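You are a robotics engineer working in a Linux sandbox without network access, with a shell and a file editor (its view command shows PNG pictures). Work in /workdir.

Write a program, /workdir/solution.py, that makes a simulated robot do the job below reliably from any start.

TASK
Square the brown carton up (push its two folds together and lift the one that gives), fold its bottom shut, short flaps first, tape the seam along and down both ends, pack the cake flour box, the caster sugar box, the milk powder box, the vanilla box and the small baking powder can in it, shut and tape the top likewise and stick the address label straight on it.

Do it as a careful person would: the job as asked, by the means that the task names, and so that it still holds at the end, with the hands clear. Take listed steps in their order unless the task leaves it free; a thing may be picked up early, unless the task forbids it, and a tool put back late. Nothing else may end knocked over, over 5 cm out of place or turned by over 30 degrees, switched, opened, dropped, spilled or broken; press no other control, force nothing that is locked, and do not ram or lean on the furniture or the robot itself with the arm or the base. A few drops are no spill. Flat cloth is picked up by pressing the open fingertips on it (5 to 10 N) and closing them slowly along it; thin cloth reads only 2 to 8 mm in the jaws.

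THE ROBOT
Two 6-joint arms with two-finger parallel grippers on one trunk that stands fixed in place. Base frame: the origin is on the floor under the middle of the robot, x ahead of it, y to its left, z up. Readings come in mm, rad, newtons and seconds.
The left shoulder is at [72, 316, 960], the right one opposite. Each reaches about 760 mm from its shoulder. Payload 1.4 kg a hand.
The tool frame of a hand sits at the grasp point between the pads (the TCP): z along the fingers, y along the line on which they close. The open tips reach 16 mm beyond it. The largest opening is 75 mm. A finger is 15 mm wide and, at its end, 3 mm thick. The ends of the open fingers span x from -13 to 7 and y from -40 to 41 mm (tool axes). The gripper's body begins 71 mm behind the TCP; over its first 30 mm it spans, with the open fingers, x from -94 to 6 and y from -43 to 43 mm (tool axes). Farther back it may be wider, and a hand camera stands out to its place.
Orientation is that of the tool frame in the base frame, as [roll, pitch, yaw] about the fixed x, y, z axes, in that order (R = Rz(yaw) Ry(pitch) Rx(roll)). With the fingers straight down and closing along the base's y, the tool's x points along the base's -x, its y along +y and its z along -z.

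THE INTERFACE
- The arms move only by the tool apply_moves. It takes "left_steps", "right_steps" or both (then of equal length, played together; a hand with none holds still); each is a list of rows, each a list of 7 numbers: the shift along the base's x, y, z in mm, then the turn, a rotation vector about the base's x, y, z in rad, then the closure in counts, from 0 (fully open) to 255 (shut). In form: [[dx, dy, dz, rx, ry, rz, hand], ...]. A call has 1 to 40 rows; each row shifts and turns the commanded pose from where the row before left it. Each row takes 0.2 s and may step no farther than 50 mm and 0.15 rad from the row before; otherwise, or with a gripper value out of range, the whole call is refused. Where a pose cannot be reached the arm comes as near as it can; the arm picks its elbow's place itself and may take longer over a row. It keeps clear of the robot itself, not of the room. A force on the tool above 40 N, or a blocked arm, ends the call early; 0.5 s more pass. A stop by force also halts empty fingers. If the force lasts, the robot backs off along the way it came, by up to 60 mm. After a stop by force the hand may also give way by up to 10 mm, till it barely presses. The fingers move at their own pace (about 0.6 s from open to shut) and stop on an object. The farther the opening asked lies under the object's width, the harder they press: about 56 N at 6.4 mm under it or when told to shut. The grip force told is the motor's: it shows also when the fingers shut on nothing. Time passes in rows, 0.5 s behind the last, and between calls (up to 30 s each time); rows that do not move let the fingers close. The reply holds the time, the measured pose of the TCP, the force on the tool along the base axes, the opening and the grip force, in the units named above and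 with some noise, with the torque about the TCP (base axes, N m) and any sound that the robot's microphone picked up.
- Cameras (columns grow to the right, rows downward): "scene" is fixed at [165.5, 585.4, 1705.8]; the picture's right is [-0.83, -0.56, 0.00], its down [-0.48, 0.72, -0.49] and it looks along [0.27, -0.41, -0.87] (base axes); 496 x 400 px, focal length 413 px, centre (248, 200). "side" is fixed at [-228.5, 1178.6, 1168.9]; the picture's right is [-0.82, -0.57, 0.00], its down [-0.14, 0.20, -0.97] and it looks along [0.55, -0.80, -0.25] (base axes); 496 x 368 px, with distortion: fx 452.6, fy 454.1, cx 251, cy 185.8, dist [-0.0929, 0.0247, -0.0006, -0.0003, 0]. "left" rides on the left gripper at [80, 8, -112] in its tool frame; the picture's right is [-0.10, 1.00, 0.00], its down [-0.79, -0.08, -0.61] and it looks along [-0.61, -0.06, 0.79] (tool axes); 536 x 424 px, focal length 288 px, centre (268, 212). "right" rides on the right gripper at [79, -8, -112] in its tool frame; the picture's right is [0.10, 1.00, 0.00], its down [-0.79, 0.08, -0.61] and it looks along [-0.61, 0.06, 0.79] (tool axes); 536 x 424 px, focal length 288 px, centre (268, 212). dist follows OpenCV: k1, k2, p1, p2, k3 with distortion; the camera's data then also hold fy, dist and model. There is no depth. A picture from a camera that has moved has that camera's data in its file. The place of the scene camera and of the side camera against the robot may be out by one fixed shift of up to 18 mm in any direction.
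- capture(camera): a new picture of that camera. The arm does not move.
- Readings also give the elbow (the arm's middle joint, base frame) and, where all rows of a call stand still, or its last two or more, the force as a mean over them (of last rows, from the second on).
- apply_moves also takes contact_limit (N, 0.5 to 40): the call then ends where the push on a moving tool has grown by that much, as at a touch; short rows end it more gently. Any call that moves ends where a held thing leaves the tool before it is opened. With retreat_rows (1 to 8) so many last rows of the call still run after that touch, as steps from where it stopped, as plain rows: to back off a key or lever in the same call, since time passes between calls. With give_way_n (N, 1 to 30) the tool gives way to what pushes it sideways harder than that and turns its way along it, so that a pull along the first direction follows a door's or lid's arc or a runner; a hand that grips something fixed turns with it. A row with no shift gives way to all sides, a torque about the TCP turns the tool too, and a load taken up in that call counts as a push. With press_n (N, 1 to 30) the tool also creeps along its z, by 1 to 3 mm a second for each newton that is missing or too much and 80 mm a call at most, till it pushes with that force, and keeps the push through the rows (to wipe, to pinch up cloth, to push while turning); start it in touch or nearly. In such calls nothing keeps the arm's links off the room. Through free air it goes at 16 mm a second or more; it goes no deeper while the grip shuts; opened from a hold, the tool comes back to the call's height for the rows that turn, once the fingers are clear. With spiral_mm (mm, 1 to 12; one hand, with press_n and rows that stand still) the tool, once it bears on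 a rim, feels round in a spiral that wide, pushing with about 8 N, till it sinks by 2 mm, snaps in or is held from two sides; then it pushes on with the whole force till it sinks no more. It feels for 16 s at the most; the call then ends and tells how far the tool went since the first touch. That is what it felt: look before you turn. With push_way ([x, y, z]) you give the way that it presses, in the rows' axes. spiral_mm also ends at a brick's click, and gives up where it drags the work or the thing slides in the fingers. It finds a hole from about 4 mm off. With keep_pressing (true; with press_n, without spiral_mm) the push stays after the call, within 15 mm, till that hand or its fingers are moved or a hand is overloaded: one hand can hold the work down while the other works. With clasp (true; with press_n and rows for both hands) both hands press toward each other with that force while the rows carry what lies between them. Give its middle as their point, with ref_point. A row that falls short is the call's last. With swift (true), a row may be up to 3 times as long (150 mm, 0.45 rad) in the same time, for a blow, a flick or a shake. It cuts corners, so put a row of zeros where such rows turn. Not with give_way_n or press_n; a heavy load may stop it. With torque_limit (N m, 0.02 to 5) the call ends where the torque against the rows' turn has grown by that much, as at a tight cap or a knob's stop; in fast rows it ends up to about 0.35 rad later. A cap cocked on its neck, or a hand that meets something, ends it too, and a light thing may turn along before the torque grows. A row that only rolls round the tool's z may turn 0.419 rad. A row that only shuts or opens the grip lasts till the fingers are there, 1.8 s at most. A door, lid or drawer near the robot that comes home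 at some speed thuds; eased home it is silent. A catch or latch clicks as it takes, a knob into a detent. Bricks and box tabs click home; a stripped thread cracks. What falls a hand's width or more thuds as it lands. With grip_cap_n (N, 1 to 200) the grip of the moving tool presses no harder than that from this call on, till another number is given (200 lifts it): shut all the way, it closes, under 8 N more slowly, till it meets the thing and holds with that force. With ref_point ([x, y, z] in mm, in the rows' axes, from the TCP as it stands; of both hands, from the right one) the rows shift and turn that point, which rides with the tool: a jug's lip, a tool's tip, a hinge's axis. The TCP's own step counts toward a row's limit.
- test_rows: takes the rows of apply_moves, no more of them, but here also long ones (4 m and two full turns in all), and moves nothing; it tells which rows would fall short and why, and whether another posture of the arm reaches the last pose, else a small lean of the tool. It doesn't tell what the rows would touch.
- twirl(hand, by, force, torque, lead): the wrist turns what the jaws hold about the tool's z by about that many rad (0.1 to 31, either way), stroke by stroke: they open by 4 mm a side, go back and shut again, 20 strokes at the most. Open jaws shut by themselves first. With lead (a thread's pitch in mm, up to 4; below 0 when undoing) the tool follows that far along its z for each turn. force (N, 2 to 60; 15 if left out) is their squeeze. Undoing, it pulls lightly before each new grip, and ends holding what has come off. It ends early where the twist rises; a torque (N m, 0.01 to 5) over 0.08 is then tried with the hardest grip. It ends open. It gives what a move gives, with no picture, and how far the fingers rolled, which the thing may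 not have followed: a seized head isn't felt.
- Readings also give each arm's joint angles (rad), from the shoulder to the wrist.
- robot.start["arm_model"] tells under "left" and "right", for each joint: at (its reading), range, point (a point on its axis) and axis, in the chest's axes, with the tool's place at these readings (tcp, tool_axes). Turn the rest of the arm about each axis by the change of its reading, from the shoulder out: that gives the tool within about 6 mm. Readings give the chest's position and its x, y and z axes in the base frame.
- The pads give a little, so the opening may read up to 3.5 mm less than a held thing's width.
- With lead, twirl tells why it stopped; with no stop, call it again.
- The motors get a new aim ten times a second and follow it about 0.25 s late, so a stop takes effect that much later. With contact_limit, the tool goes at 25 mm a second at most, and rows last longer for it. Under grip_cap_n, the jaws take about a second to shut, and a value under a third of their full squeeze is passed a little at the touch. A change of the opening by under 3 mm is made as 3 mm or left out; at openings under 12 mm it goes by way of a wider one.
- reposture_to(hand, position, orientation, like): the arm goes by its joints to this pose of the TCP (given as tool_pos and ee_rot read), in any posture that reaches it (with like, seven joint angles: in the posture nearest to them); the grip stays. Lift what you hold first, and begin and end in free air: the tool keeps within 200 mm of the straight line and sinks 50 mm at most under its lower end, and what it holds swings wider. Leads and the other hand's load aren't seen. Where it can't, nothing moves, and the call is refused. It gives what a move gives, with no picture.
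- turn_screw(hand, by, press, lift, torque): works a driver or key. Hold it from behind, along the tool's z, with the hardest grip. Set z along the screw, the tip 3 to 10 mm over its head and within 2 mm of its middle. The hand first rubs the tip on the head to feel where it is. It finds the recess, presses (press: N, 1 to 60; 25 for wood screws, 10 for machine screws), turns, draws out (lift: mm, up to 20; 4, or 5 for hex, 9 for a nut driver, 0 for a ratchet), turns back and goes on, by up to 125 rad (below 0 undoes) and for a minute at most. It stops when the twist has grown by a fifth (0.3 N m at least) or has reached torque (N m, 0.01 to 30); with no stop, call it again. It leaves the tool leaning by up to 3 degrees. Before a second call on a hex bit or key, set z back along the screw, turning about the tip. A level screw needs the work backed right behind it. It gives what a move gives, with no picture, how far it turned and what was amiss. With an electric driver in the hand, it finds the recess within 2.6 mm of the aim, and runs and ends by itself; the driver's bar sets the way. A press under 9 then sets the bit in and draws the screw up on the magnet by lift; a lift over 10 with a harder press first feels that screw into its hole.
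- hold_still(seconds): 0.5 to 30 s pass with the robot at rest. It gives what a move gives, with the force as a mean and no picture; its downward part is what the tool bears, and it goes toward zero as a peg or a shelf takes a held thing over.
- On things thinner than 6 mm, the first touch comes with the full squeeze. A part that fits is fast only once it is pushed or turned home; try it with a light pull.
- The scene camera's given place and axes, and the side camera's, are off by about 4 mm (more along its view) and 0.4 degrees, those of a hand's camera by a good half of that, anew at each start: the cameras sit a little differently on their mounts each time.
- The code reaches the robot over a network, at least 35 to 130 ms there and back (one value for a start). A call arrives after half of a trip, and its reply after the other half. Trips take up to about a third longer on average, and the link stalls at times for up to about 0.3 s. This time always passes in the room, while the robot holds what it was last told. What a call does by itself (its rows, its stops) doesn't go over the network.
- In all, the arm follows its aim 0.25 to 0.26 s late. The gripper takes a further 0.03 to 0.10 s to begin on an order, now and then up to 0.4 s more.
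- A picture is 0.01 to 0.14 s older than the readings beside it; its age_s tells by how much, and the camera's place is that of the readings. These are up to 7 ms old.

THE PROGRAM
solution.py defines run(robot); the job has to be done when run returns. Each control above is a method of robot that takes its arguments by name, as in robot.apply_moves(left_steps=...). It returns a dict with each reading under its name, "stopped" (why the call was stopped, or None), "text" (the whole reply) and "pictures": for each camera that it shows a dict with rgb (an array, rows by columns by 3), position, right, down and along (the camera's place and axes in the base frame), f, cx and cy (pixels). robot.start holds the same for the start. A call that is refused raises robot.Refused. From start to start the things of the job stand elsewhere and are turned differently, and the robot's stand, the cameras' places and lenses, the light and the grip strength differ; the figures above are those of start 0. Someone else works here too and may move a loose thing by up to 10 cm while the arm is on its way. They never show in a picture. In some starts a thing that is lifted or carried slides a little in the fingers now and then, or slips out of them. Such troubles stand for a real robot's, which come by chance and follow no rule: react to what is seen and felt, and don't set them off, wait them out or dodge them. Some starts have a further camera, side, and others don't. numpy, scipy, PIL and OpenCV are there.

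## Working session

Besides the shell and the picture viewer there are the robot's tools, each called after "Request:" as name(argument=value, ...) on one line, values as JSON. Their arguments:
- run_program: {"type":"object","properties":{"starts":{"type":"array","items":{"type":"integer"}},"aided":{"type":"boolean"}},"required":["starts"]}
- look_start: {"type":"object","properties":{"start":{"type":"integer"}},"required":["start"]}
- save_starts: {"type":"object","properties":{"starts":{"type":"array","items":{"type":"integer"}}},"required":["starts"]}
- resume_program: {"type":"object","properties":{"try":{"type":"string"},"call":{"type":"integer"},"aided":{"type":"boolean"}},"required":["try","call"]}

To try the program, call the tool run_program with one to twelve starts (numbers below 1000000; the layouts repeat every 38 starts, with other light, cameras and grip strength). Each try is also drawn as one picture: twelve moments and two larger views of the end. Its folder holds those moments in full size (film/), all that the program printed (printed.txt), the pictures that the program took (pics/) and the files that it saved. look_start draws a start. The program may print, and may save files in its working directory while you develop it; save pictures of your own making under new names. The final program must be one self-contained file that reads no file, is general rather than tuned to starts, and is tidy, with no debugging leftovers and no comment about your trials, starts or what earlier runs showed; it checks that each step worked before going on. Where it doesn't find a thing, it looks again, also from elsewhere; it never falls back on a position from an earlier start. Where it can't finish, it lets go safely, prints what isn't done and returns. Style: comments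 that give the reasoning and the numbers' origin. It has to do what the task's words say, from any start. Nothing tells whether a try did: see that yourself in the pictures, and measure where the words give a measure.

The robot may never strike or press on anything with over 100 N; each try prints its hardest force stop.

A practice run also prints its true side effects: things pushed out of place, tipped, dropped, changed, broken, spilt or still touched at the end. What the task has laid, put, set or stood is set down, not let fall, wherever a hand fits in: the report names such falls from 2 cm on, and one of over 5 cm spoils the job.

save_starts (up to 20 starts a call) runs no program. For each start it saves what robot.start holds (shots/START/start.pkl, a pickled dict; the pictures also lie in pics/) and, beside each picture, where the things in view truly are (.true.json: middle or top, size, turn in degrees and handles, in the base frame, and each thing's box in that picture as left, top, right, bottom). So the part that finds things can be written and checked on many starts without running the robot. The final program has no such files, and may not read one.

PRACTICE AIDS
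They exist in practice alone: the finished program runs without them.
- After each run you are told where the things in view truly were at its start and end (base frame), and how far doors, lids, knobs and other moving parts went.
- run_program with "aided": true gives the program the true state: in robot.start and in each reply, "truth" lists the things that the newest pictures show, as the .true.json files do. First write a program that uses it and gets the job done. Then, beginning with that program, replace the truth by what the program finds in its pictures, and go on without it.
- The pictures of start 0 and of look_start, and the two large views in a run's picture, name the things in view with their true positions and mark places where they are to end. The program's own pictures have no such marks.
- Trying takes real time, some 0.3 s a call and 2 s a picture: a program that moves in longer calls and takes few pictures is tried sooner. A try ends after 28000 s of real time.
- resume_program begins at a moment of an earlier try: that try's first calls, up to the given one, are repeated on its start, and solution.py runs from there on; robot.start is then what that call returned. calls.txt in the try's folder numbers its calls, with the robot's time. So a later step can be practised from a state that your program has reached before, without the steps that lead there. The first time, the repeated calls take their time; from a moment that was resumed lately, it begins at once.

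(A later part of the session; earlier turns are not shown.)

Request:
run_program(starts=[322,334,335,336,337,338,339,340,341,342,343,344])

```text
start 322: the program ran to its end; ended at 1680 s after 781 calls; force stops 0; side effects: none; picture: runs/128_start322/film.png
truly, at the start (base frame, mm): brown carton middle [338.0, 49.0, 742.0], turned -96.0 degrees; cake flour box middle [307.0, 325.0, 764.0], turned -178.0 degrees; brown carton inside top [294.0, 53.0, 818.0], turned -96.0 degrees; caster sugar box middle [304.0, 410.0, 761.0], turned -178.0 degrees; milk powder box middle [346.0, 489.0, 759.0], turned -178.0 degrees; vanilla box middle [338.0, 557.0, 758.0], turned -178.0 degrees; small baking powder can middle [242.0, 518.0, 764.0], turned -178.0 degrees; address label middle [320.0, -459.0, 823.0], turned -90.0 degrees; brown carton left bottom flap middle [257.0, 92.0, 748.0], turned to 0.0 degrees (shut 90.0, open 0.0); brown carton front bottom flap middle [250.0, 58.0, 742.0], turned to 0.0 degrees (shut 90.0, open 0.0); brown carton left wall middle [341.0, 84.0, 748.0], turned to 2.0 degrees (shut 90.0, open 0.0); white goods tray middle [303.0, 435.0, 746.0], turned -178.0 degrees; brown carton back bottom flap middle [235.0, -91.0, 751.0], turned to 0.0 degrees (shut 90.0, open 0.0); brown carton left top flap middle [426.0, 76.0, 748.0], turned to 0.0 degrees (shut 90.0, open 0.0); brown carton back wall middle [323.0, -100.0, 751.0], turned to 178.0 degrees (shut 90.0, open 0.0); brown carton front top flap middle [426.0, 40.0, 742.0], turned to 0.0 degrees (shut 90.0, open 0.0)
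truly, at the end (base frame, mm): brown carton middle [496.0, -39.0, 792.0], turned -99.0 degrees; cake flour box middle [381.0, -70.0, 767.0], turned -101.0 degrees; brown carton inside top [420.0, -27.0, 748.0], turned -99.0 degrees; caster sugar box middle [447.0, -85.0, 765.0], turned -102.0 degrees; milk powder box middle [444.0, 3.0, 762.0], turned -96.0 degrees; vanilla box middle [386.0, 32.0, 761.0], turned -101.0 degrees; small baking powder can middle [384.0, -40.0, 807.0], turned -35.0 degrees; address label middle [459.0, -32.0, 845.0], turned -9.0 degrees; label feeder middle [346.0, -459.0, 785.0], turned -90.0 degrees; white goods tray middle [303.0, 435.0, 746.0], turned -178.0 degrees; tape board middle [405.0, -387.0, 744.0], turned -90.0 degrees; red tape gun middle [408.0, -306.0, 777.0], turned 0.0 degrees; checked tea towel middle [607.0, 524.0, 762.0], its own corners [[524.0, 596.0, 745.0], [524.0, 463.0, 745.0], [680.0, 456.0, 780.0], [650.0, 596.0, 746.0]], 21% lying open; small blue tray middle [605.0, 525.0, 760.0], turned -90.0 degrees; brown carton right wall middle [402.0, -138.0, 792.0], turned to 89.5 degrees (shut 90.0, open 0.0); brown carton right top flap middle [408.0, -100.0, 839.0], turned to 90.0 degrees (shut 90.0, open 0.0)
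truly, parts that move: brown carton left bottom flap turns from 90 (shut) to 0 (open) degrees: 0 at the start, 0 to 145.2 on the way, 89.7 at the end; brown carton front bottom flap turns from 90 (shut) to 0 (open) degrees: 0 at the start, -0.1 to 90.3 on the way, 90 at the end; brown carton left wall turns from 90 (shut) to 0 (open) degrees: 2 at the start, 2 to 135 on the way, 89.5 at the end; brown carton back bottom flap turns from 90 (shut) to 0 (open) degrees: 0 at the start, -11.6 to 90.4 on the way, 90 at the end; brown carton left top flap turns from 90 (shut) to 0 (open) degrees: 0 at the start, -58 to 125.8 on the way, 90 at the end; brown carton back wall turns from 90 (shut) to 0 (open) degrees: 178 at the start, 45 to 178 on the way, 90.5 at the end; brown carton front top flap turns from 90 (shut) to 0 (open) degrees: 0 at the start, -22.7 to 90.3 on the way, 90.3 at the end; brown carton right wall turns from 90 (shut) to 0 (open) degrees: 2 at the start, 2 to 135 on the way, 89.5 at the end

start 334: the program ran to its end; ended at 1689 s after 843 calls; force stops 0; side effects: none; picture: runs/128_start334/film.png
truly, at the start (base frame, mm): brown carton middle [469.0, -35.0, 742.0], turned -110.0 degrees; cake flour box middle [426.0, 235.0, 764.0], turned 176.0 degrees; brown carton inside top [427.0, -20.0, 818.0], turned -110.0 degrees; caster sugar box middle [432.0, 320.0, 761.0], turned 176.0 degrees; milk powder box middle [483.0, 394.0, 759.0], turned 176.0 degrees; vanilla box middle [483.0, 462.0, 758.0], turned 176.0 degrees; small baking powder can middle [382.0, 434.0, 764.0], turned 176.0 degrees; address label middle [456.0, -552.0, 823.0], turned -85.0 degrees; label feeder middle [481.0, -550.0, 785.0], turned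 -85.0 degrees; brown carton right wall middle [407.0, -210.0, 744.0], turned to 2.0 degrees (shut 90.0, open 0.0); red tape gun middle [531.0, -398.0, 777.0], turned 5.0 degrees; brown carton right bottom flap middle [327.0, -181.0, 744.0], turned to -0.0 degrees (shut 90.0, open 0.0); tape board middle [534.0, -473.0, 744.0], turned -85.0 degrees; brown carton back wall middle [419.0, -176.0, 751.0], turned to 178.0 degrees (shut 90.0, open 0.0); brown carton back bottom flap middle [335.0, -147.0, 751.0], turned to 0.0 degrees (shut 90.0, open 0.0); white goods tray middle [434.0, 345.0, 746.0], turned 176.0 degrees
truly, at the end (base frame, mm): brown carton middle [525.0, -29.0, 792.0], turned -99.0 degrees; cake flour box middle [403.0, -57.0, 768.0], turned -98.0 degrees; brown carton inside top [449.0, -17.0, 748.0], turned -99.0 degrees; caster sugar box middle [471.0, -71.0, 765.0], turned -100.0 degrees; milk powder box middle [485.0, 16.0, 762.0], turned -99.0 degrees; vanilla box middle [415.0, 49.0, 761.0], turned -99.0 degrees; small baking powder can middle [410.0, -24.0, 805.0], turned -15.0 degrees; address label middle [487.0, -26.0, 845.0], turned -10.0 degrees; label feeder middle [481.0, -550.0, 785.0], turned -85.0 degrees; white goods tray middle [434.0, 345.0, 746.0], turned 176.0 degrees; tape board middle [534.0, -473.0, 744.0], turned -85.0 degrees; red tape gun middle [526.0, -391.0, 777.0], turned 5.0 degrees; brown carton right wall middle [432.0, -128.0, 792.0], turned to 89.1 degrees (shut 90.0, open 0.0); checked tea towel middle [707.0, 475.0, 762.0], its own corners [[624.0, 546.0, 745.0], [624.0, 414.0, 745.0], [779.0, 406.0, 780.0], [749.0, 546.0, 746.0]], 21% lying open; small blue tray middle [705.0, 475.0, 760.0], turned -90.0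 degrees; brown carton left wall middle [466.0, 93.0, 792.0], turned to 89.1 degrees (shut 90.0, open 0.0)
truly, parts that move: brown carton right wall turns from 90 (shut) to 0 (open) degrees: 2 at the start, 2 to 135 on the way, 89.1 at the end; brown carton right bottom flap turns from 90 (shut) to 0 (open) degrees: -0 at the start, -0 to 145.3 on the way, 89.7 at the end; brown carton back wall turns from 90 (shut) to 0 (open) degrees: 178 at the start, 45 to 178 on the way, 90.9 at the end; brown carton back bottom flap turns from 90 (shut) to 0 (open) degrees: 0 at the start, -1.6 to 90.3 on the way, 90 at the end; brown carton right top flap turns from 90 (shut) to 0 (open) degrees: -0 at the start, -70.9 to 123.1 on the way, 90 at the end; brown carton back top flap turns from 90 (shut) to 0 (open) degrees: 0 at the start, -18.5 to 90.3 on the way, 90.2 at the end; brown carton left bottom flap turns from 90 (shut) to 0 (open) degrees: 0 at the start, 0 to 142.4 on the way, 89.7 at the end; brown carton front bottom flap turns from 90 (shut) to 0 (open) degrees: 0 at the start, -0.4 to 90.3 on the way, 90 at the end
While trying to pack the milk powder box: the milk powder box is not where it was.
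While trying to fold a long flap: the carton is not where it was.

start 335: the program ran to its end; ended at 1868 s after 918 calls; force stops 0; side effects: none; picture: runs/128_start335/film.png
truly, at the start (base frame, mm): brown carton middle [379.0, 17.0, 742.0], turned -71.0 degrees; cake flour box middle [505.0, 325.0, 764.0], turned -90.0 degrees; brown carton inside top [336.0, 2.0, 818.0], turned -71.0 degrees; caster sugar box middle [420.0, 325.0, 761.0], turned -90.0 degrees; milk powder box middle [343.0, 370.0, 759.0], turned -90.0 degrees; vanilla box middle [275.0, 365.0, 758.0], turned -90.0 degrees; small baking powder can middle [310.0, 267.0, 764.0], turned -90.0 degrees; address label middle [358.0, -488.0, 823.0], turned -84.0 degrees; label feeder middle [383.0, -486.0, 785.0], turned -84.0 degrees; red tape gun middle [431.0, -333.0, 777.0], turned 6.0 degrees; tape board middle [435.0, -408.0, 744.0], turned -84.0 degrees; brown carton right bottom flap middle [358.0, -186.0, 744.0], turned to -0.0 degrees (shut 90.0, open 0.0); brown carton back bottom flap middle [343.0, -154.0, 751.0], turned to 0.0 degrees (shut 90.0, open 0.0); brown carton right wall middle [438.0, -159.0, 744.0], turned to 2.0 degrees (shut 90.0, open 0.0); brown carton back wall middle [427.0, -125.0, 751.0], turned to 178.0 degrees (shut 90.0, open 0.0); white goods tray middle [395.0, 325.0, 746.0], turned -90.0 degrees
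truly, at the end (base frame, mm): brown carton middle [474.0, -58.0, 792.0], turned -97.0 degrees; cake flour box middle [360.0, -87.0, 768.0], turned 83.0 degrees; brown carton inside top [398.0, -49.0, 748.0], turned -97.0 degrees; caster sugar box middle [427.0, -100.0, 765.0], turned 82.0 degrees; milk powder box middle [436.0, -11.0, 762.0], turned 83.0 degrees; vanilla box middle [365.0, 17.0, 761.0], turned -98.0 degrees; small baking powder can middle [366.0, -59.0, 805.0], turned 109.0 degrees; address label middle [436.0, -58.0, 845.0], turned -7.0 degrees; label feeder middle [383.0, -486.0, 785.0], turned -84.0 degrees; tape board middle [435.0, -408.0, 744.0], turned -84.0 degrees; red tape gun middle [429.0, -329.0, 777.0], turned 7.0 degrees; white goods tray middle [395.0, 325.0, 746.0], turned -90.0 degrees; brown carton right wall middle [384.0, -160.0, 792.0], turned to 89.8 degrees (shut 90.0, open 0.0); brown carton right top flap middle [389.0, -122.0, 839.0], turned to 89.9 degrees (shut 90.0, open 0.0); checked tea towel middle [607.0, 525.0, 762.0], its own corners [[524.0, 596.0, 745.0], [524.0, 464.0, 745.0], [679.0, 456.0, 780.0], [649.0, 596.0, 746.0]], 21% lying open; small blue tray middle [605.0, 525.0, 760.0], turned -90.0 degrees
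truly, parts that move: brown carton right bottom flap turns from 90 (shut) to 0 (open) degrees: -0 at the start, -0 to 152.8 on the way, 89.7 at the end; brown carton back bottom flap turns from 90 (shut) to 0 (open) degrees: 0 at the start, -9.8 to 90.4 on the way, 90 at the end; brown carton right wall turns from 90 (shut) to 0 (open) degrees: 2 at the start, 2 to 135 on the way, 89.8 at the end; brown carton back wall turns from 90 (shut) to 0 (open) degrees: 178 at the start, 45 to 178 on the way, 90.2 at the end; brown carton right top flap turns from 90 (shut) to 0 (open) degrees: -0 at the start, -61.9 to 98.6 on the way, 89.9 at the end; brown carton left wall turns from 90 (shut) to 0 (open) degrees: 2 at the start, 2 to 135 on the way, 89.8 at the end; brown carton back top flap turns from 90 (shut) to 0 (open) degrees: 0 at the start, -18.7 to 90.3 on the way, 90.2 at the end; brown carton left bottom flap turns from 90 (shut) to 0 (open) degrees: 0 at the start, 0 to 144.4 on the way, 89.7 at the end
While trying to tape the seam's other half: the tape does not take on the end wall.
While trying to pack the cake flour box: stopped in row 4 (left hand): the held thing left the tool; the commanded pose is now the measured one.
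While trying to fold a long flap: the carton is not where it was.

start 336: the program ran to its end; ended at 1688 s after 826 calls; force stops 0; side effects: none; picture: runs/128_start336/film.png
truly, at the start (base frame, mm): brown carton middle [477.0, 78.0, 742.0], turned -76.0 degrees; cake flour box middle [406.0, 356.0, 764.0], turned 85.0 degrees; brown carton inside top [433.0, 67.0, 818.0], turned -76.0 degrees; caster sugar box middle [491.0, 349.0, 761.0], turned 85.0 degrees; milk powder box middle [564.0, 297.0, 759.0], turned 85.0 degrees; vanilla box middle [632.0, 297.0, 758.0], turned 85.0 degrees; small baking powder can middle [606.0, 397.0, 764.0], turned 85.0 degrees; address label middle [399.0, -419.0, 823.0], turned -95.0 degrees; brown carton back bottom flap middle [427.0, -89.0, 751.0], turned to 0.0 degrees (shut 90.0, open 0.0); brown carton front bottom flap middle [390.0, 56.0, 742.0], turned to 0.0 degrees (shut 90.0, open 0.0); brown carton right bottom flap middle [439.0, -122.0, 744.0], turned to -0.0 degrees (shut 90.0, open 0.0); brown carton left bottom flap middle [386.0, 91.0, 748.0], turned to 0.0 degrees (shut 90.0, open 0.0); brown carton back wall middle [513.0, -68.0, 751.0], turned to 178.0 degrees (shut 90.0, open 0.0); brown carton left wall middle [468.0, 112.0, 748.0], turned to 2.0 degrees (shut 90.0, open 0.0); red tape gun middle [501.0, -280.0, 777.0], turned -5.0 degrees; brown carton back top flap middle [599.0, -46.0, 751.0], turned to 0.0 degrees (shut 90.0, open 0.0)
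truly, at the end (base frame, mm): brown carton middle [530.0, -25.0, 792.0], turned -98.0 degrees; cake flour box middle [412.0, -60.0, 767.0], turned -97.0 degrees; brown carton inside top [454.0, -15.0, 748.0], turned -98.0 degrees; caster sugar box middle [481.0, -68.0, 765.0], turned -100.0 degrees; milk powder box middle [495.0, 33.0, 762.0], turned -99.0 degrees; vanilla box middle [424.0, 54.0, 761.0], turned 81.0 degrees; small baking powder can middle [425.0, -26.0, 807.0], turned -105.0 degrees; address label middle [486.0, -24.0, 845.0], turned -8.0 degrees; label feeder middle [425.0, -421.0, 785.0], turned -95.0 degrees; tape board middle [490.0, -355.0, 744.0], turned -95.0 degrees; white goods tray middle [516.0, 347.0, 746.0], turned 85.0 degrees; red tape gun middle [497.0, -281.0, 777.0], turned -5.0 degrees; brown carton right wall middle [438.0, -126.0, 792.0], turned to 89.5 degrees (shut 90.0, open 0.0); brown carton right top flap middle [443.0, -88.0, 839.0], turned to 89.9 degrees (shut 90.0, open 0.0)
truly, parts that move: brown carton back bottom flap turns from 90 (shut) to 0 (open) degrees: 0 at the start, -4.8 to 90.3 on the way, 90 at the end; brown carton front bottom flap turns from 90 (shut) to 0 (open) degrees: 0 at the start, -0.9 to 90.3 on the way, 90 at the end; brown carton right bottom flap turns from 90 (shut) to 0 (open) degrees: -0 at the start, -0 to 147.8 on the way, 89.7 at the end; brown carton left bottom flap turns from 90 (shut) to 0 (open) degrees: 0 at the start, 0 to 144.5 on the way, 89.7 at the end; brown carton back wall turns from 90 (shut) to 0 (open) degrees: 178 at the start, 45 to 178 on the way, 90.5 at the end; brown carton left wall turns from 90 (shut) to 0 (open) degrees: 2 at the start, 2 to 135 on the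 way, 89.5 at the end; brown carton back top flap turns from 90 (shut) to 0 (open) degrees: 0 at the start, -17.8 to 90.3 on the way, 90.2 at the end; brown carton right wall turns from 90 (shut) to 0 (open) degrees: 2 at the start, 2 to 135 on the way, 89.5 at the end
While trying to pack the milk powder box: the milk powder box is not where it was.
While trying to pack the milk powder box: the milk powder box is not where it was.

start 337: the program ran to its end; ended at 1845 s after 925 calls; force stops 0; side effects: none; picture: runs/128_start337/film.png
truly, at the start (base frame, mm): brown carton middle [411.0, 212.0, 742.0], turned -104.0 degrees; cake flour box middle [364.0, 406.0, 764.0], turned 176.0 degrees; brown carton inside top [367.0, 223.0, 818.0], turned -104.0 degrees; caster sugar box middle [370.0, 491.0, 761.0], turned 176.0 degrees; milk powder box middle [421.0, 565.0, 759.0], turned 176.0 degrees; vanilla box middle [420.0, 633.0, 758.0], turned 176.0 degrees; small baking powder can middle [320.0, 605.0, 764.0], turned 176.0 degrees; address label middle [380.0, -373.0, 823.0], turned -80.0 degrees; brown carton right bottom flap middle [284.0, 53.0, 744.0], turned to -0.0 degrees (shut 90.0, open 0.0); brown carton back bottom flap middle [288.0, 88.0, 751.0], turned to 0.0 degrees (shut 90.0, open 0.0); brown carton right wall middle [366.0, 32.0, 744.0], turned to 2.0 degrees (shut 90.0, open 0.0); brown carton back wall middle [375.0, 67.0, 751.0], turned to 178.0 degrees (shut 90.0, open 0.0); brown carton right top flap middle [449.0, 12.0, 744.0], turned to -0.0 degrees (shut 90.0, open 0.0); brown carton back top flap middle [461.0, 45.0, 751.0], turned to 0.0 degrees (shut 90.0, open 0.0); brown carton front bottom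 flap middle [324.0, 233.0, 742.0], turned to 0.0 degrees (shut 90.0, open 0.0); brown carton left bottom flap middle [337.0, 267.0, 748.0], turned to 0.0 degrees (shut 90.0, open 0.0)
truly, at the end (base frame, mm): brown carton middle [499.0, 73.0, 792.0], turned -95.0 degrees; cake flour box middle [387.0, 36.0, 767.0], turned -95.0 degrees; brown carton inside top [422.0, 80.0, 748.0], turned -95.0 degrees; caster sugar box middle [455.0, 25.0, 765.0], turned -97.0 degrees; milk powder box middle [465.0, 122.0, 762.0], turned -96.0 degrees; vanilla box middle [388.0, 143.0, 761.0], turned -96.0 degrees; small baking powder can middle [388.0, 59.0, 807.0], turned 121.0 degrees; address label middle [462.0, 75.0, 845.0], turned -5.0 degrees; label feeder middle [406.0, -369.0, 785.0], turned -80.0 degrees; white goods tray middle [372.0, 516.0, 746.0], turned 176.0 degrees; tape board middle [451.0, -287.0, 744.0], turned -80.0 degrees; red tape gun middle [445.0, -211.0, 777.0], turned 10.0 degrees; brown carton left wall middle [432.0, 191.0, 792.0], turned to 89.5 degrees (shut 90.0, open 0.0); brown carton left top flap middle [429.0, 153.0, 839.0], turned to 89.9 degrees (shut 90.0, open 0.0); brown carton left bottom flap middle [429.0, 153.0, 745.0], turned to 89.7 degrees (shut 90.0, open 0.0); brown carton back top flap middle [384.0, 83.0, 843.0], turned to 90.2 degrees (shut 90.0, open 0.0)
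truly, parts that move: brown carton right bottom flap turns from 90 (shut) to 0 (open) degrees: -0 at the start, -0 to 151.8 on the way, 89.7 at the end; brown carton back bottom flap turns from 90 (shut) to 0 (open) degrees: 0 at the start, -18.3 to 90.4 on the way, 90 at the end; brown carton right wall turns from 90 (shut) to 0 (open) degrees: 2 at the start, 2 to 135 on the way, 89.5 at the end; brown carton back wall turns from 90 (shut) to 0 (open) degrees: 178 at the start, 45 to 178 on the way, 90.5 at the end; brown carton right top flap turns from 90 (shut) to 0 (open) degrees: -0 at the start, -62.4 to 98.7 on the way, 89.9 at the end; brown carton back top flap turns from 90 (shut) to 0 (open) degrees: 0 at the start, -17.2 to 90.3 on the way, 90.2 at the end; brown carton front bottom flap turns from 90 (shut) to 0 (open) degrees: 0 at the start, -0.3 to 90.3 on the way, 90 at the end; brown carton left bottom flap turns from 90 (shut) to 0 (open) degrees: 0 at the start, 0 to 142.1 on the way, 89.7 at the end
While trying to tape the seam: the carton is not where it was.
While trying to tape the seam's other half: the carton is not where it was.
While trying to pack the baking powder can: the fingers missed it.

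start 338: the program ran to its end; ended at 1742 s after 829 calls; force stops 0; side effects: none; picture: runs/128_start338/film.png
truly, at the start (base frame, mm): brown carton middle [547.0, 174.0, 742.0], turned -101.0 degrees; cake flour box middle [485.0, 607.0, 764.0], turned -9.0 degrees; brown carton inside top [503.0, 183.0, 818.0], turned -101.0 degrees; caster sugar box middle [472.0, 523.0, 761.0], turned -9.0 degrees; milk powder box middle [416.0, 454.0, 759.0], turned -9.0 degrees; vanilla box middle [410.0, 386.0, 758.0], turned -9.0 degrees; small baking powder can middle [512.0, 406.0, 764.0], turned -9.0 degrees; address label middle [442.0, -359.0, 823.0], turned -88.0 degrees; label feeder middle [468.0, -358.0, 785.0], turned -88.0 degrees; tape board middle [525.0, -284.0, 744.0], turned -88.0 degrees; red tape gun middle [526.0, -209.0, 777.0], turned 2.0 degrees; white goods tray middle [468.0, 499.0, 746.0], turned -9.0 degrees; brown carton right bottom flap middle [427.0, 9.0, 744.0], turned to -0.0 degrees (shut 90.0, open 0.0); brown carton right wall middle [511.0, -8.0, 744.0], turned to 2.0 degrees (shut 90.0, open 0.0)
truly, at the end (base frame, mm): brown carton middle [550.0, 46.0, 792.0], turned -98.0 degrees; cake flour box middle [436.0, 11.0, 767.0], turned 83.0 degrees; brown carton inside top [474.0, 56.0, 748.0], turned -98.0 degrees; caster sugar box middle [505.0, 5.0, 765.0], turned 82.0 degrees; milk powder box middle [515.0, 96.0, 762.0], turned 83.0 degrees; vanilla box middle [446.0, 120.0, 761.0], turned 82.0 degrees; small baking powder can middle [437.0, 42.0, 807.0], turned 163.0 degrees; address label middle [514.0, 43.0, 845.0], turned -8.0 degrees; label feeder middle [468.0, -358.0, 785.0], turned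 -88.0 degrees; white goods tray middle [469.0, 500.0, 746.0], turned -9.0 degrees; tape board middle [525.0, -284.0, 744.0], turned -88.0 degrees; brown carton left wall middle [489.0, 166.0, 792.0], turned to 89.3 degrees (shut 90.0, open 0.0); brown carton left top flap middle [484.0, 128.0, 839.0], turned to 90.0 degrees (shut 90.0, open 0.0); red tape gun middle [522.0, -210.0, 777.0], turned 2.0 degrees; brown carton left bottom flap middle [484.0, 128.0, 745.0], turned to 89.7 degrees (shut 90.0, open 0.0); brown carton back top flap middle [436.0, 59.0, 843.0], turned to 90.3 degrees (shut 90.0, open 0.0)
truly, parts that move: brown carton right bottom flap turns from 90 (shut) to 0 (open) degrees: -0 at the start, -0 to 149.4 on the way, 89.7 at the end; brown carton right wall turns from 90 (shut) to 0 (open) degrees: 2 at the start, 2 to 135 on the way, 89.3 at the end; brown carton left bottom flap turns from 90 (shut) to 0 (open) degrees: 0 at the start, 0 to 144.9 on the way, 89.7 at the end; brown carton front bottom flap turns from 90 (shut) to 0 (open) degrees: 0 at the start, -0.2 to 90.3 on the way, 90 at the end; brown carton left wall turns from 90 (shut) to 0 (open) degrees: 2 at the start, 2 to 135 on the way, 89.3 at the end; brown carton left top flap turns from 90 (shut) to 0 (open) degrees: 0 at the start, -61 to 130.9 on the way, 90 at the end; brown carton back bottom flap turns from 90 (shut) to 0 (open) degrees: 0 at the start, -1.8 to 90.3 on the way, 90 at the end; brown carton back wall turns from 90 (shut) to 0 (open) degrees: 178 at the start, 45 to 178 on the way, 90.7 at the end
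While trying to pack the cake flour box: the fingers missed it.
While trying to pack the vanilla box: the vanilla box is not where it was.

start 339: the program ran to its end; ended at 1746 s after 882 calls; force stops 0; side effects: none; picture: runs/128_start339/film.png
truly, at the start (base frame, mm): brown carton middle [437.0, 12.0, 742.0], turned -89.0 degrees; cake flour box middle [389.0, 282.0, 764.0], turned -177.0 degrees; brown carton inside top [392.0, 11.0, 818.0], turned -89.0 degrees; caster sugar box middle [384.0, 367.0, 761.0], turned -177.0 degrees; milk powder box middle [424.0, 447.0, 759.0], turned -177.0 degrees; vanilla box middle [415.0, 514.0, 758.0], turned -177.0 degrees; small baking powder can middle [319.0, 474.0, 764.0], turned -177.0 degrees; address label middle [370.0, -504.0, 823.0], turned -81.0 degrees; label feeder middle [396.0, -500.0, 785.0], turned -81.0 degrees; red tape gun middle [434.0, -344.0, 777.0], turned 9.0 degrees; tape board middle [443.0, -419.0, 744.0], turned -81.0 degrees; brown carton right bottom flap middle [354.0, -174.0, 744.0], turned to -0.0 degrees (shut 90.0, open 0.0); white goods tray middle [382.0, 392.0, 746.0], turned -177.0 degrees; brown carton back bottom flap middle [349.0, -139.0, 751.0], turned to 0.0 degrees (shut 90.0, open 0.0); brown carton right wall middle [439.0, -173.0, 744.0], turned to 2.0 degrees (shut 90.0, open 0.0); brown carton back wall middle [438.0, -138.0, 751.0], turned to 178.0 degrees (shut 90.0, open 0.0)
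truly, at the end (base frame, mm): brown carton middle [481.0, -60.0, 792.0], turned -100.0 degrees; cake flour box middle [364.0, -88.0, 767.0], turned -102.0 degrees; brown carton inside top [406.0, -47.0, 748.0], turned -100.0 degrees; caster sugar box middle [432.0, -98.0, 765.0], turned -102.0 degrees; milk powder box middle [445.0, -15.0, 762.0], turned -101.0 degrees; vanilla box middle [377.0, 18.0, 761.0], turned -102.0 degrees; address label middle [439.0, -54.0, 845.0], turned -10.0 degrees; label feeder middle [396.0, -500.0, 785.0], turned -81.0 degrees; white goods tray middle [382.0, 392.0, 746.0], turned -177.0 degrees; tape board middle [443.0, -419.0, 744.0], turned -81.0 degrees; red tape gun middle [428.0, -338.0, 777.0], turned 10.0 degrees; brown carton right wall middle [386.0, -157.0, 792.0], turned to 89.5 degrees (shut 90.0, open 0.0); brown carton right top flap middle [393.0, -120.0, 839.0], turned to 89.9 degrees (shut 90.0, open 0.0); checked tea towel middle [657.0, 525.0, 762.0], its own corners [[574.0, 596.0, 745.0], [574.0, 464.0, 745.0], [729.0, 456.0, 780.0], [699.0, 596.0, 746.0]], 21% lying open; small blue tray middle [655.0, 525.0, 760.0], turned -90.0 degrees; brown carton right bottom flap middle [393.0, -120.0, 745.0], turned to 89.7 degrees (shut 90.0, open 0.0)
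truly, parts that move: brown carton right bottom flap turns from 90 (shut) to 0 (open) degrees: -0 at the start, -0 to 149.6 on the way, 89.7 at the end; brown carton back bottom flap turns from 90 (shut) to 0 (open) degrees: 0 at the start, -3.3 to 90.3 on the way, 90 at the end; brown carton right wall turns from 90 (shut) to 0 (open) degrees: 2 at the start, 2 to 135 on the way, 89.5 at the end; brown carton back wall turns from 90 (shut) to 0 (open) degrees: 178 at the start, 45 to 178 on the way, 90.5 at the end; brown carton back top flap turns from 90 (shut) to 0 (open) degrees: 0 at the start, -18.8 to 90.3 on the way, 90.2 at the end; brown carton right top flap turns from 90 (shut) to 0 (open) degrees: -0 at the start, -66.7 to 98.6 on the way, 89.9 at the end; brown carton left bottom flap turns from 90 (shut) to 0 (open) degrees: 0 at the start, 0 to 143 on the way, 89.7 at the end; brown carton left wall turns from 90 (shut) to 0 (open) degrees: 2 at the start, 2 to 135 on the way, 89.5 at the end
While trying to tape the seam's other half: the carton is not where it was.
While trying to pack the caster sugar box: stopped in row 7 (left hand): the held thing left the tool; the commanded pose is now the measured one.
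While trying to lay the label on: the carton is not where it was.
While trying to lay the label on: the address label is not where it was.

start 340: the program ran to its end; ended at 1731 s after 833 calls; force stops 0; side effects: none; picture: runs/128_start340/film.png
truly, at the start (base frame, mm): brown carton middle [423.0, 95.0, 742.0], turned -88.0 degrees; cake flour box middle [457.0, 333.0, 764.0], turned -170.0 degrees; brown carton inside top [379.0, 94.0, 818.0], turned -88.0 degrees; caster sugar box middle [442.0, 417.0, 761.0], turned -170.0 degrees; milk powder box middle [472.0, 501.0, 759.0], turned -170.0 degrees; vanilla box middle [455.0, 567.0, 758.0], turned -170.0 degrees; small baking powder can middle [365.0, 514.0, 764.0], turned -170.0 degrees; address label middle [393.0, -417.0, 823.0], turned -88.0 degrees; brown carton back bottom flap middle [338.0, -57.0, 751.0], turned to 0.0 degrees (shut 90.0, open 0.0); brown carton front bottom flap middle [334.0, 92.0, 742.0], turned to 0.0 degrees (shut 90.0, open 0.0); brown carton back wall middle [427.0, -55.0, 751.0], turned to 178.0 degrees (shut 90.0, open 0.0); brown carton left bottom flap middle [337.0, 128.0, 748.0], turned to 0.0 degrees (shut 90.0, open 0.0); brown carton right wall middle [428.0, -90.0, 744.0], turned to 2.0 degrees (shut 90.0, open 0.0); brown carton left wall middle [422.0, 130.0, 748.0], turned to 2.0 degrees (shut 90.0, open 0.0); brown carton back top flap middle [516.0, -53.0, 751.0], turned to 0.0 degrees (shut 90.0, open 0.0); brown carton front top flap middle [512.0, 97.0, 742.0], turned to 0.0 degrees (shut 90.0, open 0.0)
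truly, at the end (base frame, mm): brown carton middle [502.0, -10.0, 792.0], turned -99.0 degrees; cake flour box middle [385.0, -35.0, 768.0], turned -99.0 degrees; brown carton inside top [426.0, 3.0, 748.0], turned -99.0 degrees; caster sugar box middle [452.0, -55.0, 765.0], turned -100.0 degrees; milk powder box middle [465.0, 39.0, 762.0], turned -100.0 degrees; vanilla box middle [394.0, 66.0, 761.0], turned -100.0 degrees; small baking powder can middle [390.0, -6.0, 805.0], turned -33.0 degrees; address label middle [461.0, -6.0, 845.0], turned -9.0 degrees; label feeder middle [419.0, -416.0, 785.0], turned -88.0 degrees; white goods tray middle [437.0, 441.0, 746.0], turned -170.0 degrees; tape board middle [476.0, -343.0, 744.0], turned -88.0 degrees; red tape gun middle [480.0, -264.0, 777.0], turned 2.0 degrees; brown carton right wall middle [408.0, -108.0, 792.0], turned to 89.4 degrees (shut 90.0, open 0.0); brown carton right top flap middle [414.0, -71.0, 839.0], turned to 89.9 degrees (shut 90.0, open 0.0); brown carton left wall middle [444.0, 112.0, 792.0], turned to 89.4 degrees (shut 90.0, open 0.0); brown carton left top flap middle [438.0, 75.0, 839.0], turned to 90.0 degrees (shut 90.0, open 0.0)
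truly, parts that move: brown carton back bottom flap turns from 90 (shut) to 0 (open) degrees: 0 at the start, -11.8 to 90.3 on the way, 90 at the end; brown carton front bottom flap turns from 90 (shut) to 0 (open) degrees: 0 at the start, 0 to 90.3 on the way, 90 at the end; brown carton back wall turns from 90 (shut) to 0 (open) degrees: 178 at the start, 45 to 178 on the way, 90.6 at the end; brown carton left bottom flap turns from 90 (shut) to 0 (open) degrees: 0 at the start, 0 to 144.9 on the way, 89.7 at the end; brown carton right wall turns from 90 (shut) to 0 (open) degrees: 2 at the start, 2 to 135 on the way, 89.4 at the end; brown carton left wall turns from 90 (shut) to 0 (open) degrees: 2 at the start, 2 to 135 on the way, 89.4 at the end; brown carton back top flap turns from 90 (shut) to 0 (open) degrees: 0 at the start, -19.6 to 90.3 on the way, 90.2 at the end; brown carton front top flap turns from 90 (shut) to 0 (open) degrees: 0 at the start, -22.5 to 90.3 on the way, 90.3 at the end
While trying to fold a long flap: the carton is not where it was.
While trying to tape the seam's other half: the carton is not where it was.

start 341: the program ran to its end; ended at 1749 s after 861 calls; force stops 0; side effects: none; picture: runs/128_start341/film.png
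truly, at the start (base frame, mm): brown carton middle [530.0, 136.0, 742.0], turned -87.0 degrees; cake flour box middle [492.0, 353.0, 764.0], turned -174.0 degrees; brown carton inside top [485.0, 133.0, 818.0], turned -87.0 degrees; caster sugar box middle [484.0, 438.0, 761.0], turned -174.0 degrees; milk powder box middle [521.0, 519.0, 759.0], turned -174.0 degrees; vanilla box middle [510.0, 586.0, 758.0], turned -174.0 degrees; small baking powder can middle [415.0, 542.0, 764.0], turned -174.0 degrees; address label middle [470.0, -385.0, 823.0], turned -86.0 degrees; brown carton back bottom flap middle [449.0, -19.0, 751.0], turned to 0.0 degrees (shut 90.0, open 0.0); brown carton right bottom flap middle [455.0, -54.0, 744.0], turned to -0.0 degrees (shut 90.0, open 0.0); brown carton front bottom flap middle [441.0, 131.0, 742.0], turned to 0.0 degrees (shut 90.0, open 0.0); brown carton left bottom flap middle [443.0, 166.0, 748.0], turned to 0.0 degrees (shut 90.0, open 0.0); brown carton back wall middle [538.0, -14.0, 751.0], turned to 178.0 degrees (shut 90.0, open 0.0); brown carton left wall middle [528.0, 171.0, 748.0], turned to 2.0 degrees (shut 90.0, open 0.0); white goods tray middle [482.0, 463.0, 746.0], turned -174.0 degrees; brown carton back top flap middle [627.0, -9.0, 751.0], turned to 0.0 degrees (shut 90.0, open 0.0)
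truly, at the end (base frame, mm): brown carton middle [557.0, 89.0, 792.0], turned -101.0 degrees; cake flour box middle [438.0, 64.0, 767.0], turned -101.0 degrees; brown carton inside top [482.0, 103.0, 748.0], turned -101.0 degrees; caster sugar box middle [506.0, 52.0, 765.0], turned -102.0 degrees; milk powder box middle [525.0, 136.0, 762.0], turned -102.0 degrees; vanilla box middle [455.0, 168.0, 761.0], turned -101.0 degrees; small baking powder can middle [447.0, 89.0, 807.0], turned -38.0 degrees; address label middle [520.0, 100.0, 845.0], turned -10.0 degrees; label feeder middle [496.0, -383.0, 785.0], turned -86.0 degrees; white goods tray middle [482.0, 463.0, 746.0], turned -174.0 degrees; tape board middle [549.0, -307.0, 744.0], turned -86.0 degrees; brown carton left wall middle [503.0, 213.0, 792.0], turned to 89.6 degrees (shut 90.0, open 0.0); brown carton left top flap middle [496.0, 175.0, 839.0], turned to 89.9 degrees (shut 90.0, open 0.0); red tape gun middle [543.0, -233.0, 777.0], turned 4.0 degrees; brown carton back top flap middle [444.0, 110.0, 843.0], turned to 90.2 degrees (shut 90.0, open 0.0); brown carton back wall middle [406.0, 117.0, 792.0], turned to 90.4 degrees (shut 90.0, open 0.0)
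truly, parts that move: brown carton back bottom flap turns from 90 (shut) to 0 (open) degrees: 0 at the start, -4.9 to 90.3 on the way, 90 at the end; brown carton right bottom flap turns from 90 (shut) to 0 (open) degrees: -0 at the start, -0 to 144.7 on the way, 89.7 at the end; brown carton front bottom flap turns from 90 (shut) to 0 (open) degrees: 0 at the start, -2.2 to 90.3 on the way, 90 at the end; brown carton left bottom flap turns from 90 (shut) to 0 (open) degrees: 0 at the start, 0 to 141.5 on the way, 89.7 at the end; brown carton back wall turns from 90 (shut) to 0 (open) degrees: 178 at the start, 45 to 178 on the way, 90.4 at the end; brown carton left wall turns from 90 (shut) to 0 (open) degrees: 2 at the start, 2 to 135 on the way, 89.6 at the end; brown carton back top flap turns from 90 (shut) to 0 (open) degrees: 0 at the start, -19.4 to 90.3 on the way, 90.2 at the end; brown carton left top flap turns from 90 (shut) to 0 (open) degrees: 0 at the start, -60.1 to 122.7 on the way, 89.9 at the end
While trying to fold a long flap: the carton is not where it was.

start 342: the program ran to its end; ended at 1687 s after 806 calls; force stops 0; side effects: none; picture: runs/128_start342/film.png
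truly, at the start (base frame, mm): brown carton middle [504.0, 95.0, 742.0], turned -100.0 degrees; cake flour box middle [462.0, 544.0, 764.0], turned 18.0 degrees; brown carton inside top [460.0, 103.0, 818.0], turned -100.0 degrees; caster sugar box middle [489.0, 463.0, 761.0], turned 18.0 degrees; milk powder box middle [470.0, 376.0, 759.0], turned 18.0 degrees; vanilla box middle [496.0, 313.0, 758.0], turned 18.0 degrees; small baking powder can middle [579.0, 377.0, 764.0], turned 18.0 degrees; address label middle [480.0, -429.0, 823.0], turned -81.0 degrees; label feeder middle [506.0, -425.0, 785.0], turned -81.0 degrees; tape board middle [553.0, -344.0, 744.0], turned -81.0 degrees; red tape gun middle [544.0, -269.0, 777.0], turned 9.0 degrees; brown carton right bottom flap middle [388.0, -72.0, 744.0], turned to -0.0 degrees (shut 90.0, open 0.0); brown carton right wall middle [471.0, -87.0, 744.0], turned to 2.0 degrees (shut 90.0, open 0.0); brown carton back bottom flap middle [390.0, -37.0, 751.0], turned to 0.0 degrees (shut 90.0, open 0.0); brown carton back wall middle [478.0, -52.0, 751.0], turned to 178.0 degrees (shut 90.0, open 0.0); white goods tray middle [497.0, 439.0, 746.0], turned 18.0 degrees
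truly, at the end (base frame, mm): brown carton middle [557.0, 52.0, 792.0], turned -102.0 degrees; cake flour box middle [434.0, 25.0, 767.0], turned 78.0 degrees; brown carton inside top [482.0, 67.0, 748.0], turned -102.0 degrees; caster sugar box middle [503.0, 5.0, 765.0], turned 78.0 degrees; milk powder box middle [522.0, 98.0, 762.0], turned 76.0 degrees; vanilla box middle [453.0, 135.0, 761.0], turned 76.0 degrees; small baking powder can middle [448.0, 54.0, 807.0], turned 177.0 degrees; address label middle [519.0, 59.0, 845.0], turned -11.0 degrees; label feeder middle [506.0, -425.0, 785.0], turned -81.0 degrees; white goods tray middle [497.0, 439.0, 746.0], turned 18.0 degrees; tape board middle [553.0, -344.0, 744.0], turned -81.0 degrees; red tape gun middle [539.0, -264.0, 777.0], turned 10.0 degrees; brown carton left wall middle [505.0, 176.0, 792.0], turned to 89.5 degrees (shut 90.0, open 0.0); brown carton left top flap middle [497.0, 139.0, 839.0], turned to 89.9 degrees (shut 90.0, open 0.0)
truly, parts that move: brown carton right bottom flap turns from 90 (shut) to 0 (open) degrees: -0 at the start, -0 to 145.1 on the way, 89.7 at the end; brown carton right wall turns from 90 (shut) to 0 (open) degrees: 2 at the start, 2 to 135 on the way, 89.5 at the end; brown carton back bottom flap turns from 90 (shut) to 0 (open) degrees: 0 at the start, -2 to 90.3 on the way, 90 at the end; brown carton back wall turns from 90 (shut) to 0 (open) degrees: 178 at the start, 45 to 178 on the way, 90.5 at the end; brown carton left bottom flap turns from 90 (shut) to 0 (open) degrees: 0 at the start, 0 to 144 on the way, 89.7 at the end; brown carton front bottom flap turns from 90 (shut) to 0 (open) degrees: 0 at the start, -2.3 to 90.3 on the way, 90 at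 the end; brown carton left wall turns from 90 (shut) to 0 (open) degrees: 2 at the start, 2 to 135 on the way, 89.5 at the end; brown carton left top flap turns from 90 (shut) to 0 (open) degrees: 0 at the start, -65.5 to 127 on the way, 89.9 at the end
While trying to pack the caster sugar box: the caster sugar box is not where it was.
While trying to pack the baking powder can: the baking powder can is not where it was.

start 343: the program ran to its end; ended at 1800 s after 868 calls; force stops 0; side effects: none; picture: runs/128_start343/film.png
truly, at the start (base frame, mm): brown carton middle [369.0, 136.0, 742.0], turned -78.0 degrees; cake flour box middle [316.0, 605.0, 764.0], turned 9.0 degrees; brown carton inside top [326.0, 127.0, 818.0], turned -78.0 degrees; caster sugar box middle [329.0, 521.0, 761.0], turned 9.0 degrees; milk powder box middle [296.0, 438.0, 759.0], turned 9.0 degrees; vanilla box middle [312.0, 371.0, 758.0], turned 9.0 degrees; small baking powder can middle [403.0, 421.0, 764.0], turned 9.0 degrees; address label middle [306.0, -392.0, 823.0], turned -92.0 degrees; brown carton back bottom flap middle [314.0, -29.0, 751.0], turned to 0.0 degrees (shut 90.0, open 0.0); brown carton right bottom flap middle [325.0, -63.0, 744.0], turned to -0.0 degrees (shut 90.0, open 0.0); brown carton front bottom flap middle [282.0, 117.0, 742.0], turned to 0.0 degrees (shut 90.0, open 0.0); brown carton back wall middle [401.0, -10.0, 751.0], turned to 178.0 degrees (shut 90.0, open 0.0); brown carton left bottom flap middle [279.0, 152.0, 748.0], turned to 0.0 degrees (shut 90.0, open 0.0); brown carton left wall middle [362.0, 170.0, 748.0], turned to 2.0 degrees (shut 90.0, open 0.0); brown carton right wall middle [408.0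, -45.0, 744.0], turned to 2.0 degrees (shut 90.0, open 0.0); brown carton left top flap middle [445.0, 188.0, 748.0], turned to 0.0 degrees (shut 90.0, open 0.0)
truly, at the end (base frame, mm): brown carton middle [448.0, 135.0, 792.0], turned -95.0 degrees; cake flour box middle [333.0, 99.0, 767.0], turned 84.0 degrees; brown carton inside top [371.0, 142.0, 748.0], turned -95.0 degrees; caster sugar box middle [402.0, 97.0, 765.0], turned 84.0 degrees; milk powder box middle [413.0, 192.0, 762.0], turned 87.0 degrees; vanilla box middle [343.0, 215.0, 761.0], turned 79.0 degrees; small baking powder can middle [335.0, 123.0, 807.0], turned 166.0 degrees; address label middle [408.0, 135.0, 845.0], turned -5.0 degrees; label feeder middle [332.0, -393.0, 785.0], turned -92.0 degrees; white goods tray middle [333.0, 496.0, 746.0], turned 9.0 degrees; tape board middle [393.0, -322.0, 744.0], turned -92.0 degrees; brown carton left wall middle [381.0, 253.0, 792.0], turned to 89.2 degrees (shut 90.0, open 0.0); brown carton left top flap middle [378.0, 215.0, 839.0], turned to 89.9 degrees (shut 90.0, open 0.0); red tape gun middle [394.0, -249.0, 777.0], turned -2.0 degrees; brown carton back top flap middle [333.0, 144.0, 843.0], turned to 90.2 degrees (shut 90.0, open 0.0); brown carton left bottom flap middle [378.0, 215.0, 745.0], turned to 89.7 degrees (shut 90.0, open 0.0)
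truly, parts that move: brown carton back bottom flap turns from 90 (shut) to 0 (open) degrees: 0 at the start, -19.4 to 90.3 on the way, 90 at the end; brown carton right bottom flap turns from 90 (shut) to 0 (open) degrees: -0 at the start, -0 to 148.2 on the way, 89.7 at the end; brown carton front bottom flap turns from 90 (shut) to 0 (open) degrees: 0 at the start, -1 to 90.3 on the way, 90 at the end; brown carton back wall turns from 90 (shut) to 0 (open) degrees: 178 at the start, 45 to 178 on the way, 90.8 at the end; brown carton left bottom flap turns from 90 (shut) to 0 (open) degrees: 0 at the start, 0 to 141 on the way, 89.7 at the end; brown carton left wall turns from 90 (shut) to 0 (open) degrees: 2 at the start, 2 to 135 on the way, 89.2 at the end; brown carton right wall turns from 90 (shut) to 0 (open) degrees: 2 at the start, 2 to 135 on the way, 89.2 at the end; brown carton left top flap turns from 90 (shut) to 0 (open) degrees: 0 at the start, -62.6 to 129.1 on the way, 89.9 at the end
While trying to turn the carton round: the carton is not where it was.
While trying to turn the carton round: the carton is not where it was.

start 344: the program ran to its end; ended at 1756 s after 856 calls; force stops 0; side effects: none; picture: runs/128_start344/film.png
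truly, at the start (base frame, mm): brown carton middle [401.0, -24.0, 742.0], turned -81.0 degrees; cake flour box middle [505.0, 275.0, 764.0], turned -90.0 degrees; brown carton inside top [357.0, -31.0, 818.0], turned -81.0 degrees; caster sugar box middle [420.0, 275.0, 761.0], turned -90.0 degrees; milk powder box middle [343.0, 320.0, 759.0], turned -90.0 degrees; vanilla box middle [275.0, 315.0, 758.0], turned -90.0 degrees; small baking powder can middle [310.0, 217.0, 764.0], turned -90.0 degrees; address label middle [343.0, -560.0, 823.0], turned -80.0 degrees; label feeder middle [369.0, -555.0, 785.0], turned -80.0 degrees; white goods tray middle [395.0, 275.0, 746.0], turned -90.0 degrees; red tape gun middle [405.0, -399.0, 777.0], turned 10.0 degrees; tape board middle [415.0, -474.0, 744.0], turned -80.0 degrees; brown carton right bottom flap middle [345.0, -220.0, 744.0], turned to -0.0 degrees (shut 90.0, open 0.0); brown carton left wall middle [395.0, 10.0, 748.0], turned to 2.0 degrees (shut 90.0, open 0.0); brown carton left bottom flap middle [311.0, -3.0, 748.0], turned to 0.0 degrees (shut 90.0, open 0.0); brown carton back bottom flap middle [336.0, -186.0, 751.0], turned to 0.0 degrees (shut 90.0, open 0.0)
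truly, at the end (base frame, mm): brown carton middle [480.0, -89.0, 792.0], turned -100.0 degrees; cake flour box middle [360.0, -117.0, 768.0], turned 83.0 degrees; brown carton inside top [404.0, -76.0, 748.0], turned -100.0 degrees; caster sugar box middle [429.0, -128.0, 765.0], turned 79.0 degrees; milk powder box middle [443.0, -38.0, 762.0], turned 80.0 degrees; vanilla box middle [377.0, -10.0, 761.0], turned 81.0 degrees; small baking powder can middle [369.0, -83.0, 805.0], turned 109.0 degrees; address label middle [442.0, -87.0, 845.0], turned -9.0 degrees; label feeder middle [369.0, -555.0, 785.0], turned -80.0 degrees; red tape gun middle [402.0, -395.0, 777.0], turned 10.0 degrees; tape board middle [415.0, -474.0, 744.0], turned -80.0 degrees; white goods tray middle [395.0, 275.0, 746.0], turned -90.0 degrees; brown carton right wall middle [385.0, -187.0, 792.0], turned to 89.2 degrees (shut 90.0, open 0.0); brown carton right top flap middle [391.0, -150.0, 839.0], turned to 89.9 degrees (shut 90.0, open 0.0); checked tea towel middle [607.0, 474.0, 762.0], its own corners [[524.0, 546.0, 745.0], [524.0, 413.0, 745.0], [680.0, 406.0, 780.0], [650.0, 546.0, 746.0]], 21% lying open; small blue tray middle [605.0, 475.0, 760.0], turned -90.0 degrees
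truly, parts that move: brown carton right bottom flap turns from 90 (shut) to 0 (open) degrees: -0 at the start, -0 to 147.7 on the way, 89.7 at the end; brown carton left wall turns from 90 (shut) to 0 (open) degrees: 2 at the start, 2 to 135 on the way, 89.2 at the end; brown carton left bottom flap turns from 90 (shut) to 0 (open) degrees: 0 at the start, 0 to 144 on the way, 89.7 at the end; brown carton back bottom flap turns from 90 (shut) to 0 (open) degrees: 0 at the start, -11.2 to 90.3 on the way, 90 at the end; brown carton right wall turns from 90 (shut) to 0 (open) degrees: 2 at the start, 2 to 135 on the way, 89.2 at the end; brown carton back wall turns from 90 (shut) to 0 (open) degrees: 178 at the start, 45 to 178 on the way, 90.8 at the end; brown carton right top flap turns from 90 (shut) to 0 (open) degrees: -0 at the start, -64.6 to 124.5 on the way, 89.9 at the end; brown carton back top flap turns from 90 (shut) to 0 (open) degrees: 0 at the start, -19 to 90.3 on the way, 90.3 at the end
While trying to turn the carton round: the carton is not where it was.
While trying to turn the carton round: the carton is not where it was.
```

```bash
cd /workdir && cat montage.py | head -20; ls runs/128_start339 runs/128_start339/film; for d in runs/128_start*; do echo $d $(grep -c Stopped $d/printed.txt); done; ls runs/128_start339/pics/*.png | xargs -n1 basename | tr '\n' ' '
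```

```text
import sys, cv2, numpy as np
def montage(files, cols, scale=1.0, labels=None):
    ims=[]
    for i,f in enumerate(files):
        im=cv2.imread(f) if isinstance(f,str) else f
        im=cv2.resize(im,None,fx=scale,fy=scale,interpolation=cv2.INTER_CUBIC if scale>1 else cv2.INTER_AREA)
        lab=labels[i] if labels else (f.split('/')[-1] if isinstance(f,str) else str(i))
        cv2.putText(im,lab,(3,14),cv2.FONT_HERSHEY_SIMPLEX,0.5,(0,255,255),1)
        ims.append(im)
    h=max(i.shape[0] for i in ims); w=max(i.shape[1] for i in ims)
    rows=(len(ims)+cols-1)//cols
    out=np.zeros((rows*h,cols*w,3),np.uint8)
    for i,im in enumerate(ims):
        out[i//cols*h:i//cols*h+im.shape[0], i%cols*w:i%cols*w+im.shape[1]]=im
    return out
if __name__=='__main__':
    cv2.imwrite(sys.argv[1],montage(sys.argv[4:],int(sys.argv[2]),float(sys.argv[3])))
runs/128_start339:
calls.txt
film
film.png
pics
printed.txt
solution.py

runs/128_start339/film:
00_0s.png
01_76s.png
02_117s.png
03_192s.png
04_284s.png
05_399s.png
06_628s.png
07_864s.png
08_1134s.png
09_1329s.png
10_1554s.png
11_1746s.png
runs/128_start322 0
runs/128_start334 0
runs/128_start335 0
runs/128_start336 0
runs/128_start337 0
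runs/128_start338 0
runs/128_start339 0
runs/128_start340 0
runs/128_start341 0
runs/128_start342 0
runs/128_start343 0
runs/128_start344 0
000_left.png 000_right.png 000_scene.png 000_side.png 002_left.png 003_right.png 005_left.png 006_right.png 009_left.png 010_right.png 012_left.png 013_right.png 016_left.png 017_right.png 019_left.png 020_right.png 023_left.png 024_right.png 026_left.png 027_right.png 030_left.png 031_right.png 035_left.png 039_right.png 044_right.png 058_right.png 063_left.png 064_right.png 097_left.png 098_right.png 101_left.png 113_left.png 114_right.png 118_left.png 119_right.png 126_left.png 127_right.png 132_right.png 133_left.png 140_left.png 141_right.png 145_left.png 146_right.png 153_left.png 154_right.png 159_left.png 171_left.png 172_right.png 177_left.png 189_left.png 190_right.png 195_left.png 203_left.png 204_right.png 207_right.png 211_right.png 219_right.png 223_left.png 228_right.png 245_right.png 254_right.png 258_left.png 259_right.png 262_right.png 266_left.png 267_right.png 276_left.png 277_right.png 282_left.png 283_right.png 290_left.png 291_right.png 295_right.png 299_right.png 306_right.png 309_left.png 312_right.png 322_right.png 325_left.png 326_right.png 329_right.png 333_right.png 341_right.png 348_right.png 363_right.png 371_right.png 374_left.png 375_right.png 379_right.png 383_left.png 384_right.png 395_left.png 396_right.png 399_left.png 400_right.png 405_left.png 406_right.png 413_left.png 414_right.png 418_left.png 419_right.png 426_left.png 427_right.png 431_left.png 441_left.png 451_left.png 452_right.png 454_left.png 467_left.png 468_right.png 472_left.png 475_left.png 478_left.png 481_left.png 484_left.png 488_left.png 496_left.png 506_left.png 507_right.png 511_left.png 521_left.png 530_left.png 531_right.png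 536_left.png 546_left.png 555_left.png 556_right.png 560_left.png 570_left.png 579_left.png 580_right.png 584_left.png 585_right.png 591_left.png 592_right.png 597_right.png 598_left.png 604_left.png 605_right.png 609_left.png 610_right.png 616_left.png 617_right.png 621_left.png 622_right.png 629_left.png 630_right.png 634_right.png 639_left.png 652_left.png 653_right.png 658_left.png 669_left.png 670_right.png 674_left.png 682_left.png 683_right.png 686_right.png 690_right.png 697_right.png 701_left.png 705_right.png 721_right.png 730_right.png 733_left.png 734_right.png 737_left.png 738_right.png 741_right.png 745_left.png 746_right.png 754_left.png 755_right.png 759_left.png 760_right.png 767_left.png 768_right.png 772_left.png 773_right.png 779_left.png 780_right.png 783_right.png 787_right.png 794_right.png 798_left.png 802_right.png 818_right.png 828_right.png 831_left.png 832_right.png 835_right.png 840_left.png 841_right.png 847_left.png 848_right.png 852_left.png 853_right.png 862_left.png 863_right.png 866_right.png 875_left.png 876_right.png 879_right.png 885_left.png 886_right.png 889_right.png 893_right.png 903_left.png 910_right.png 920_left.png 921_right.png 925_right.png 937_right.png 
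```

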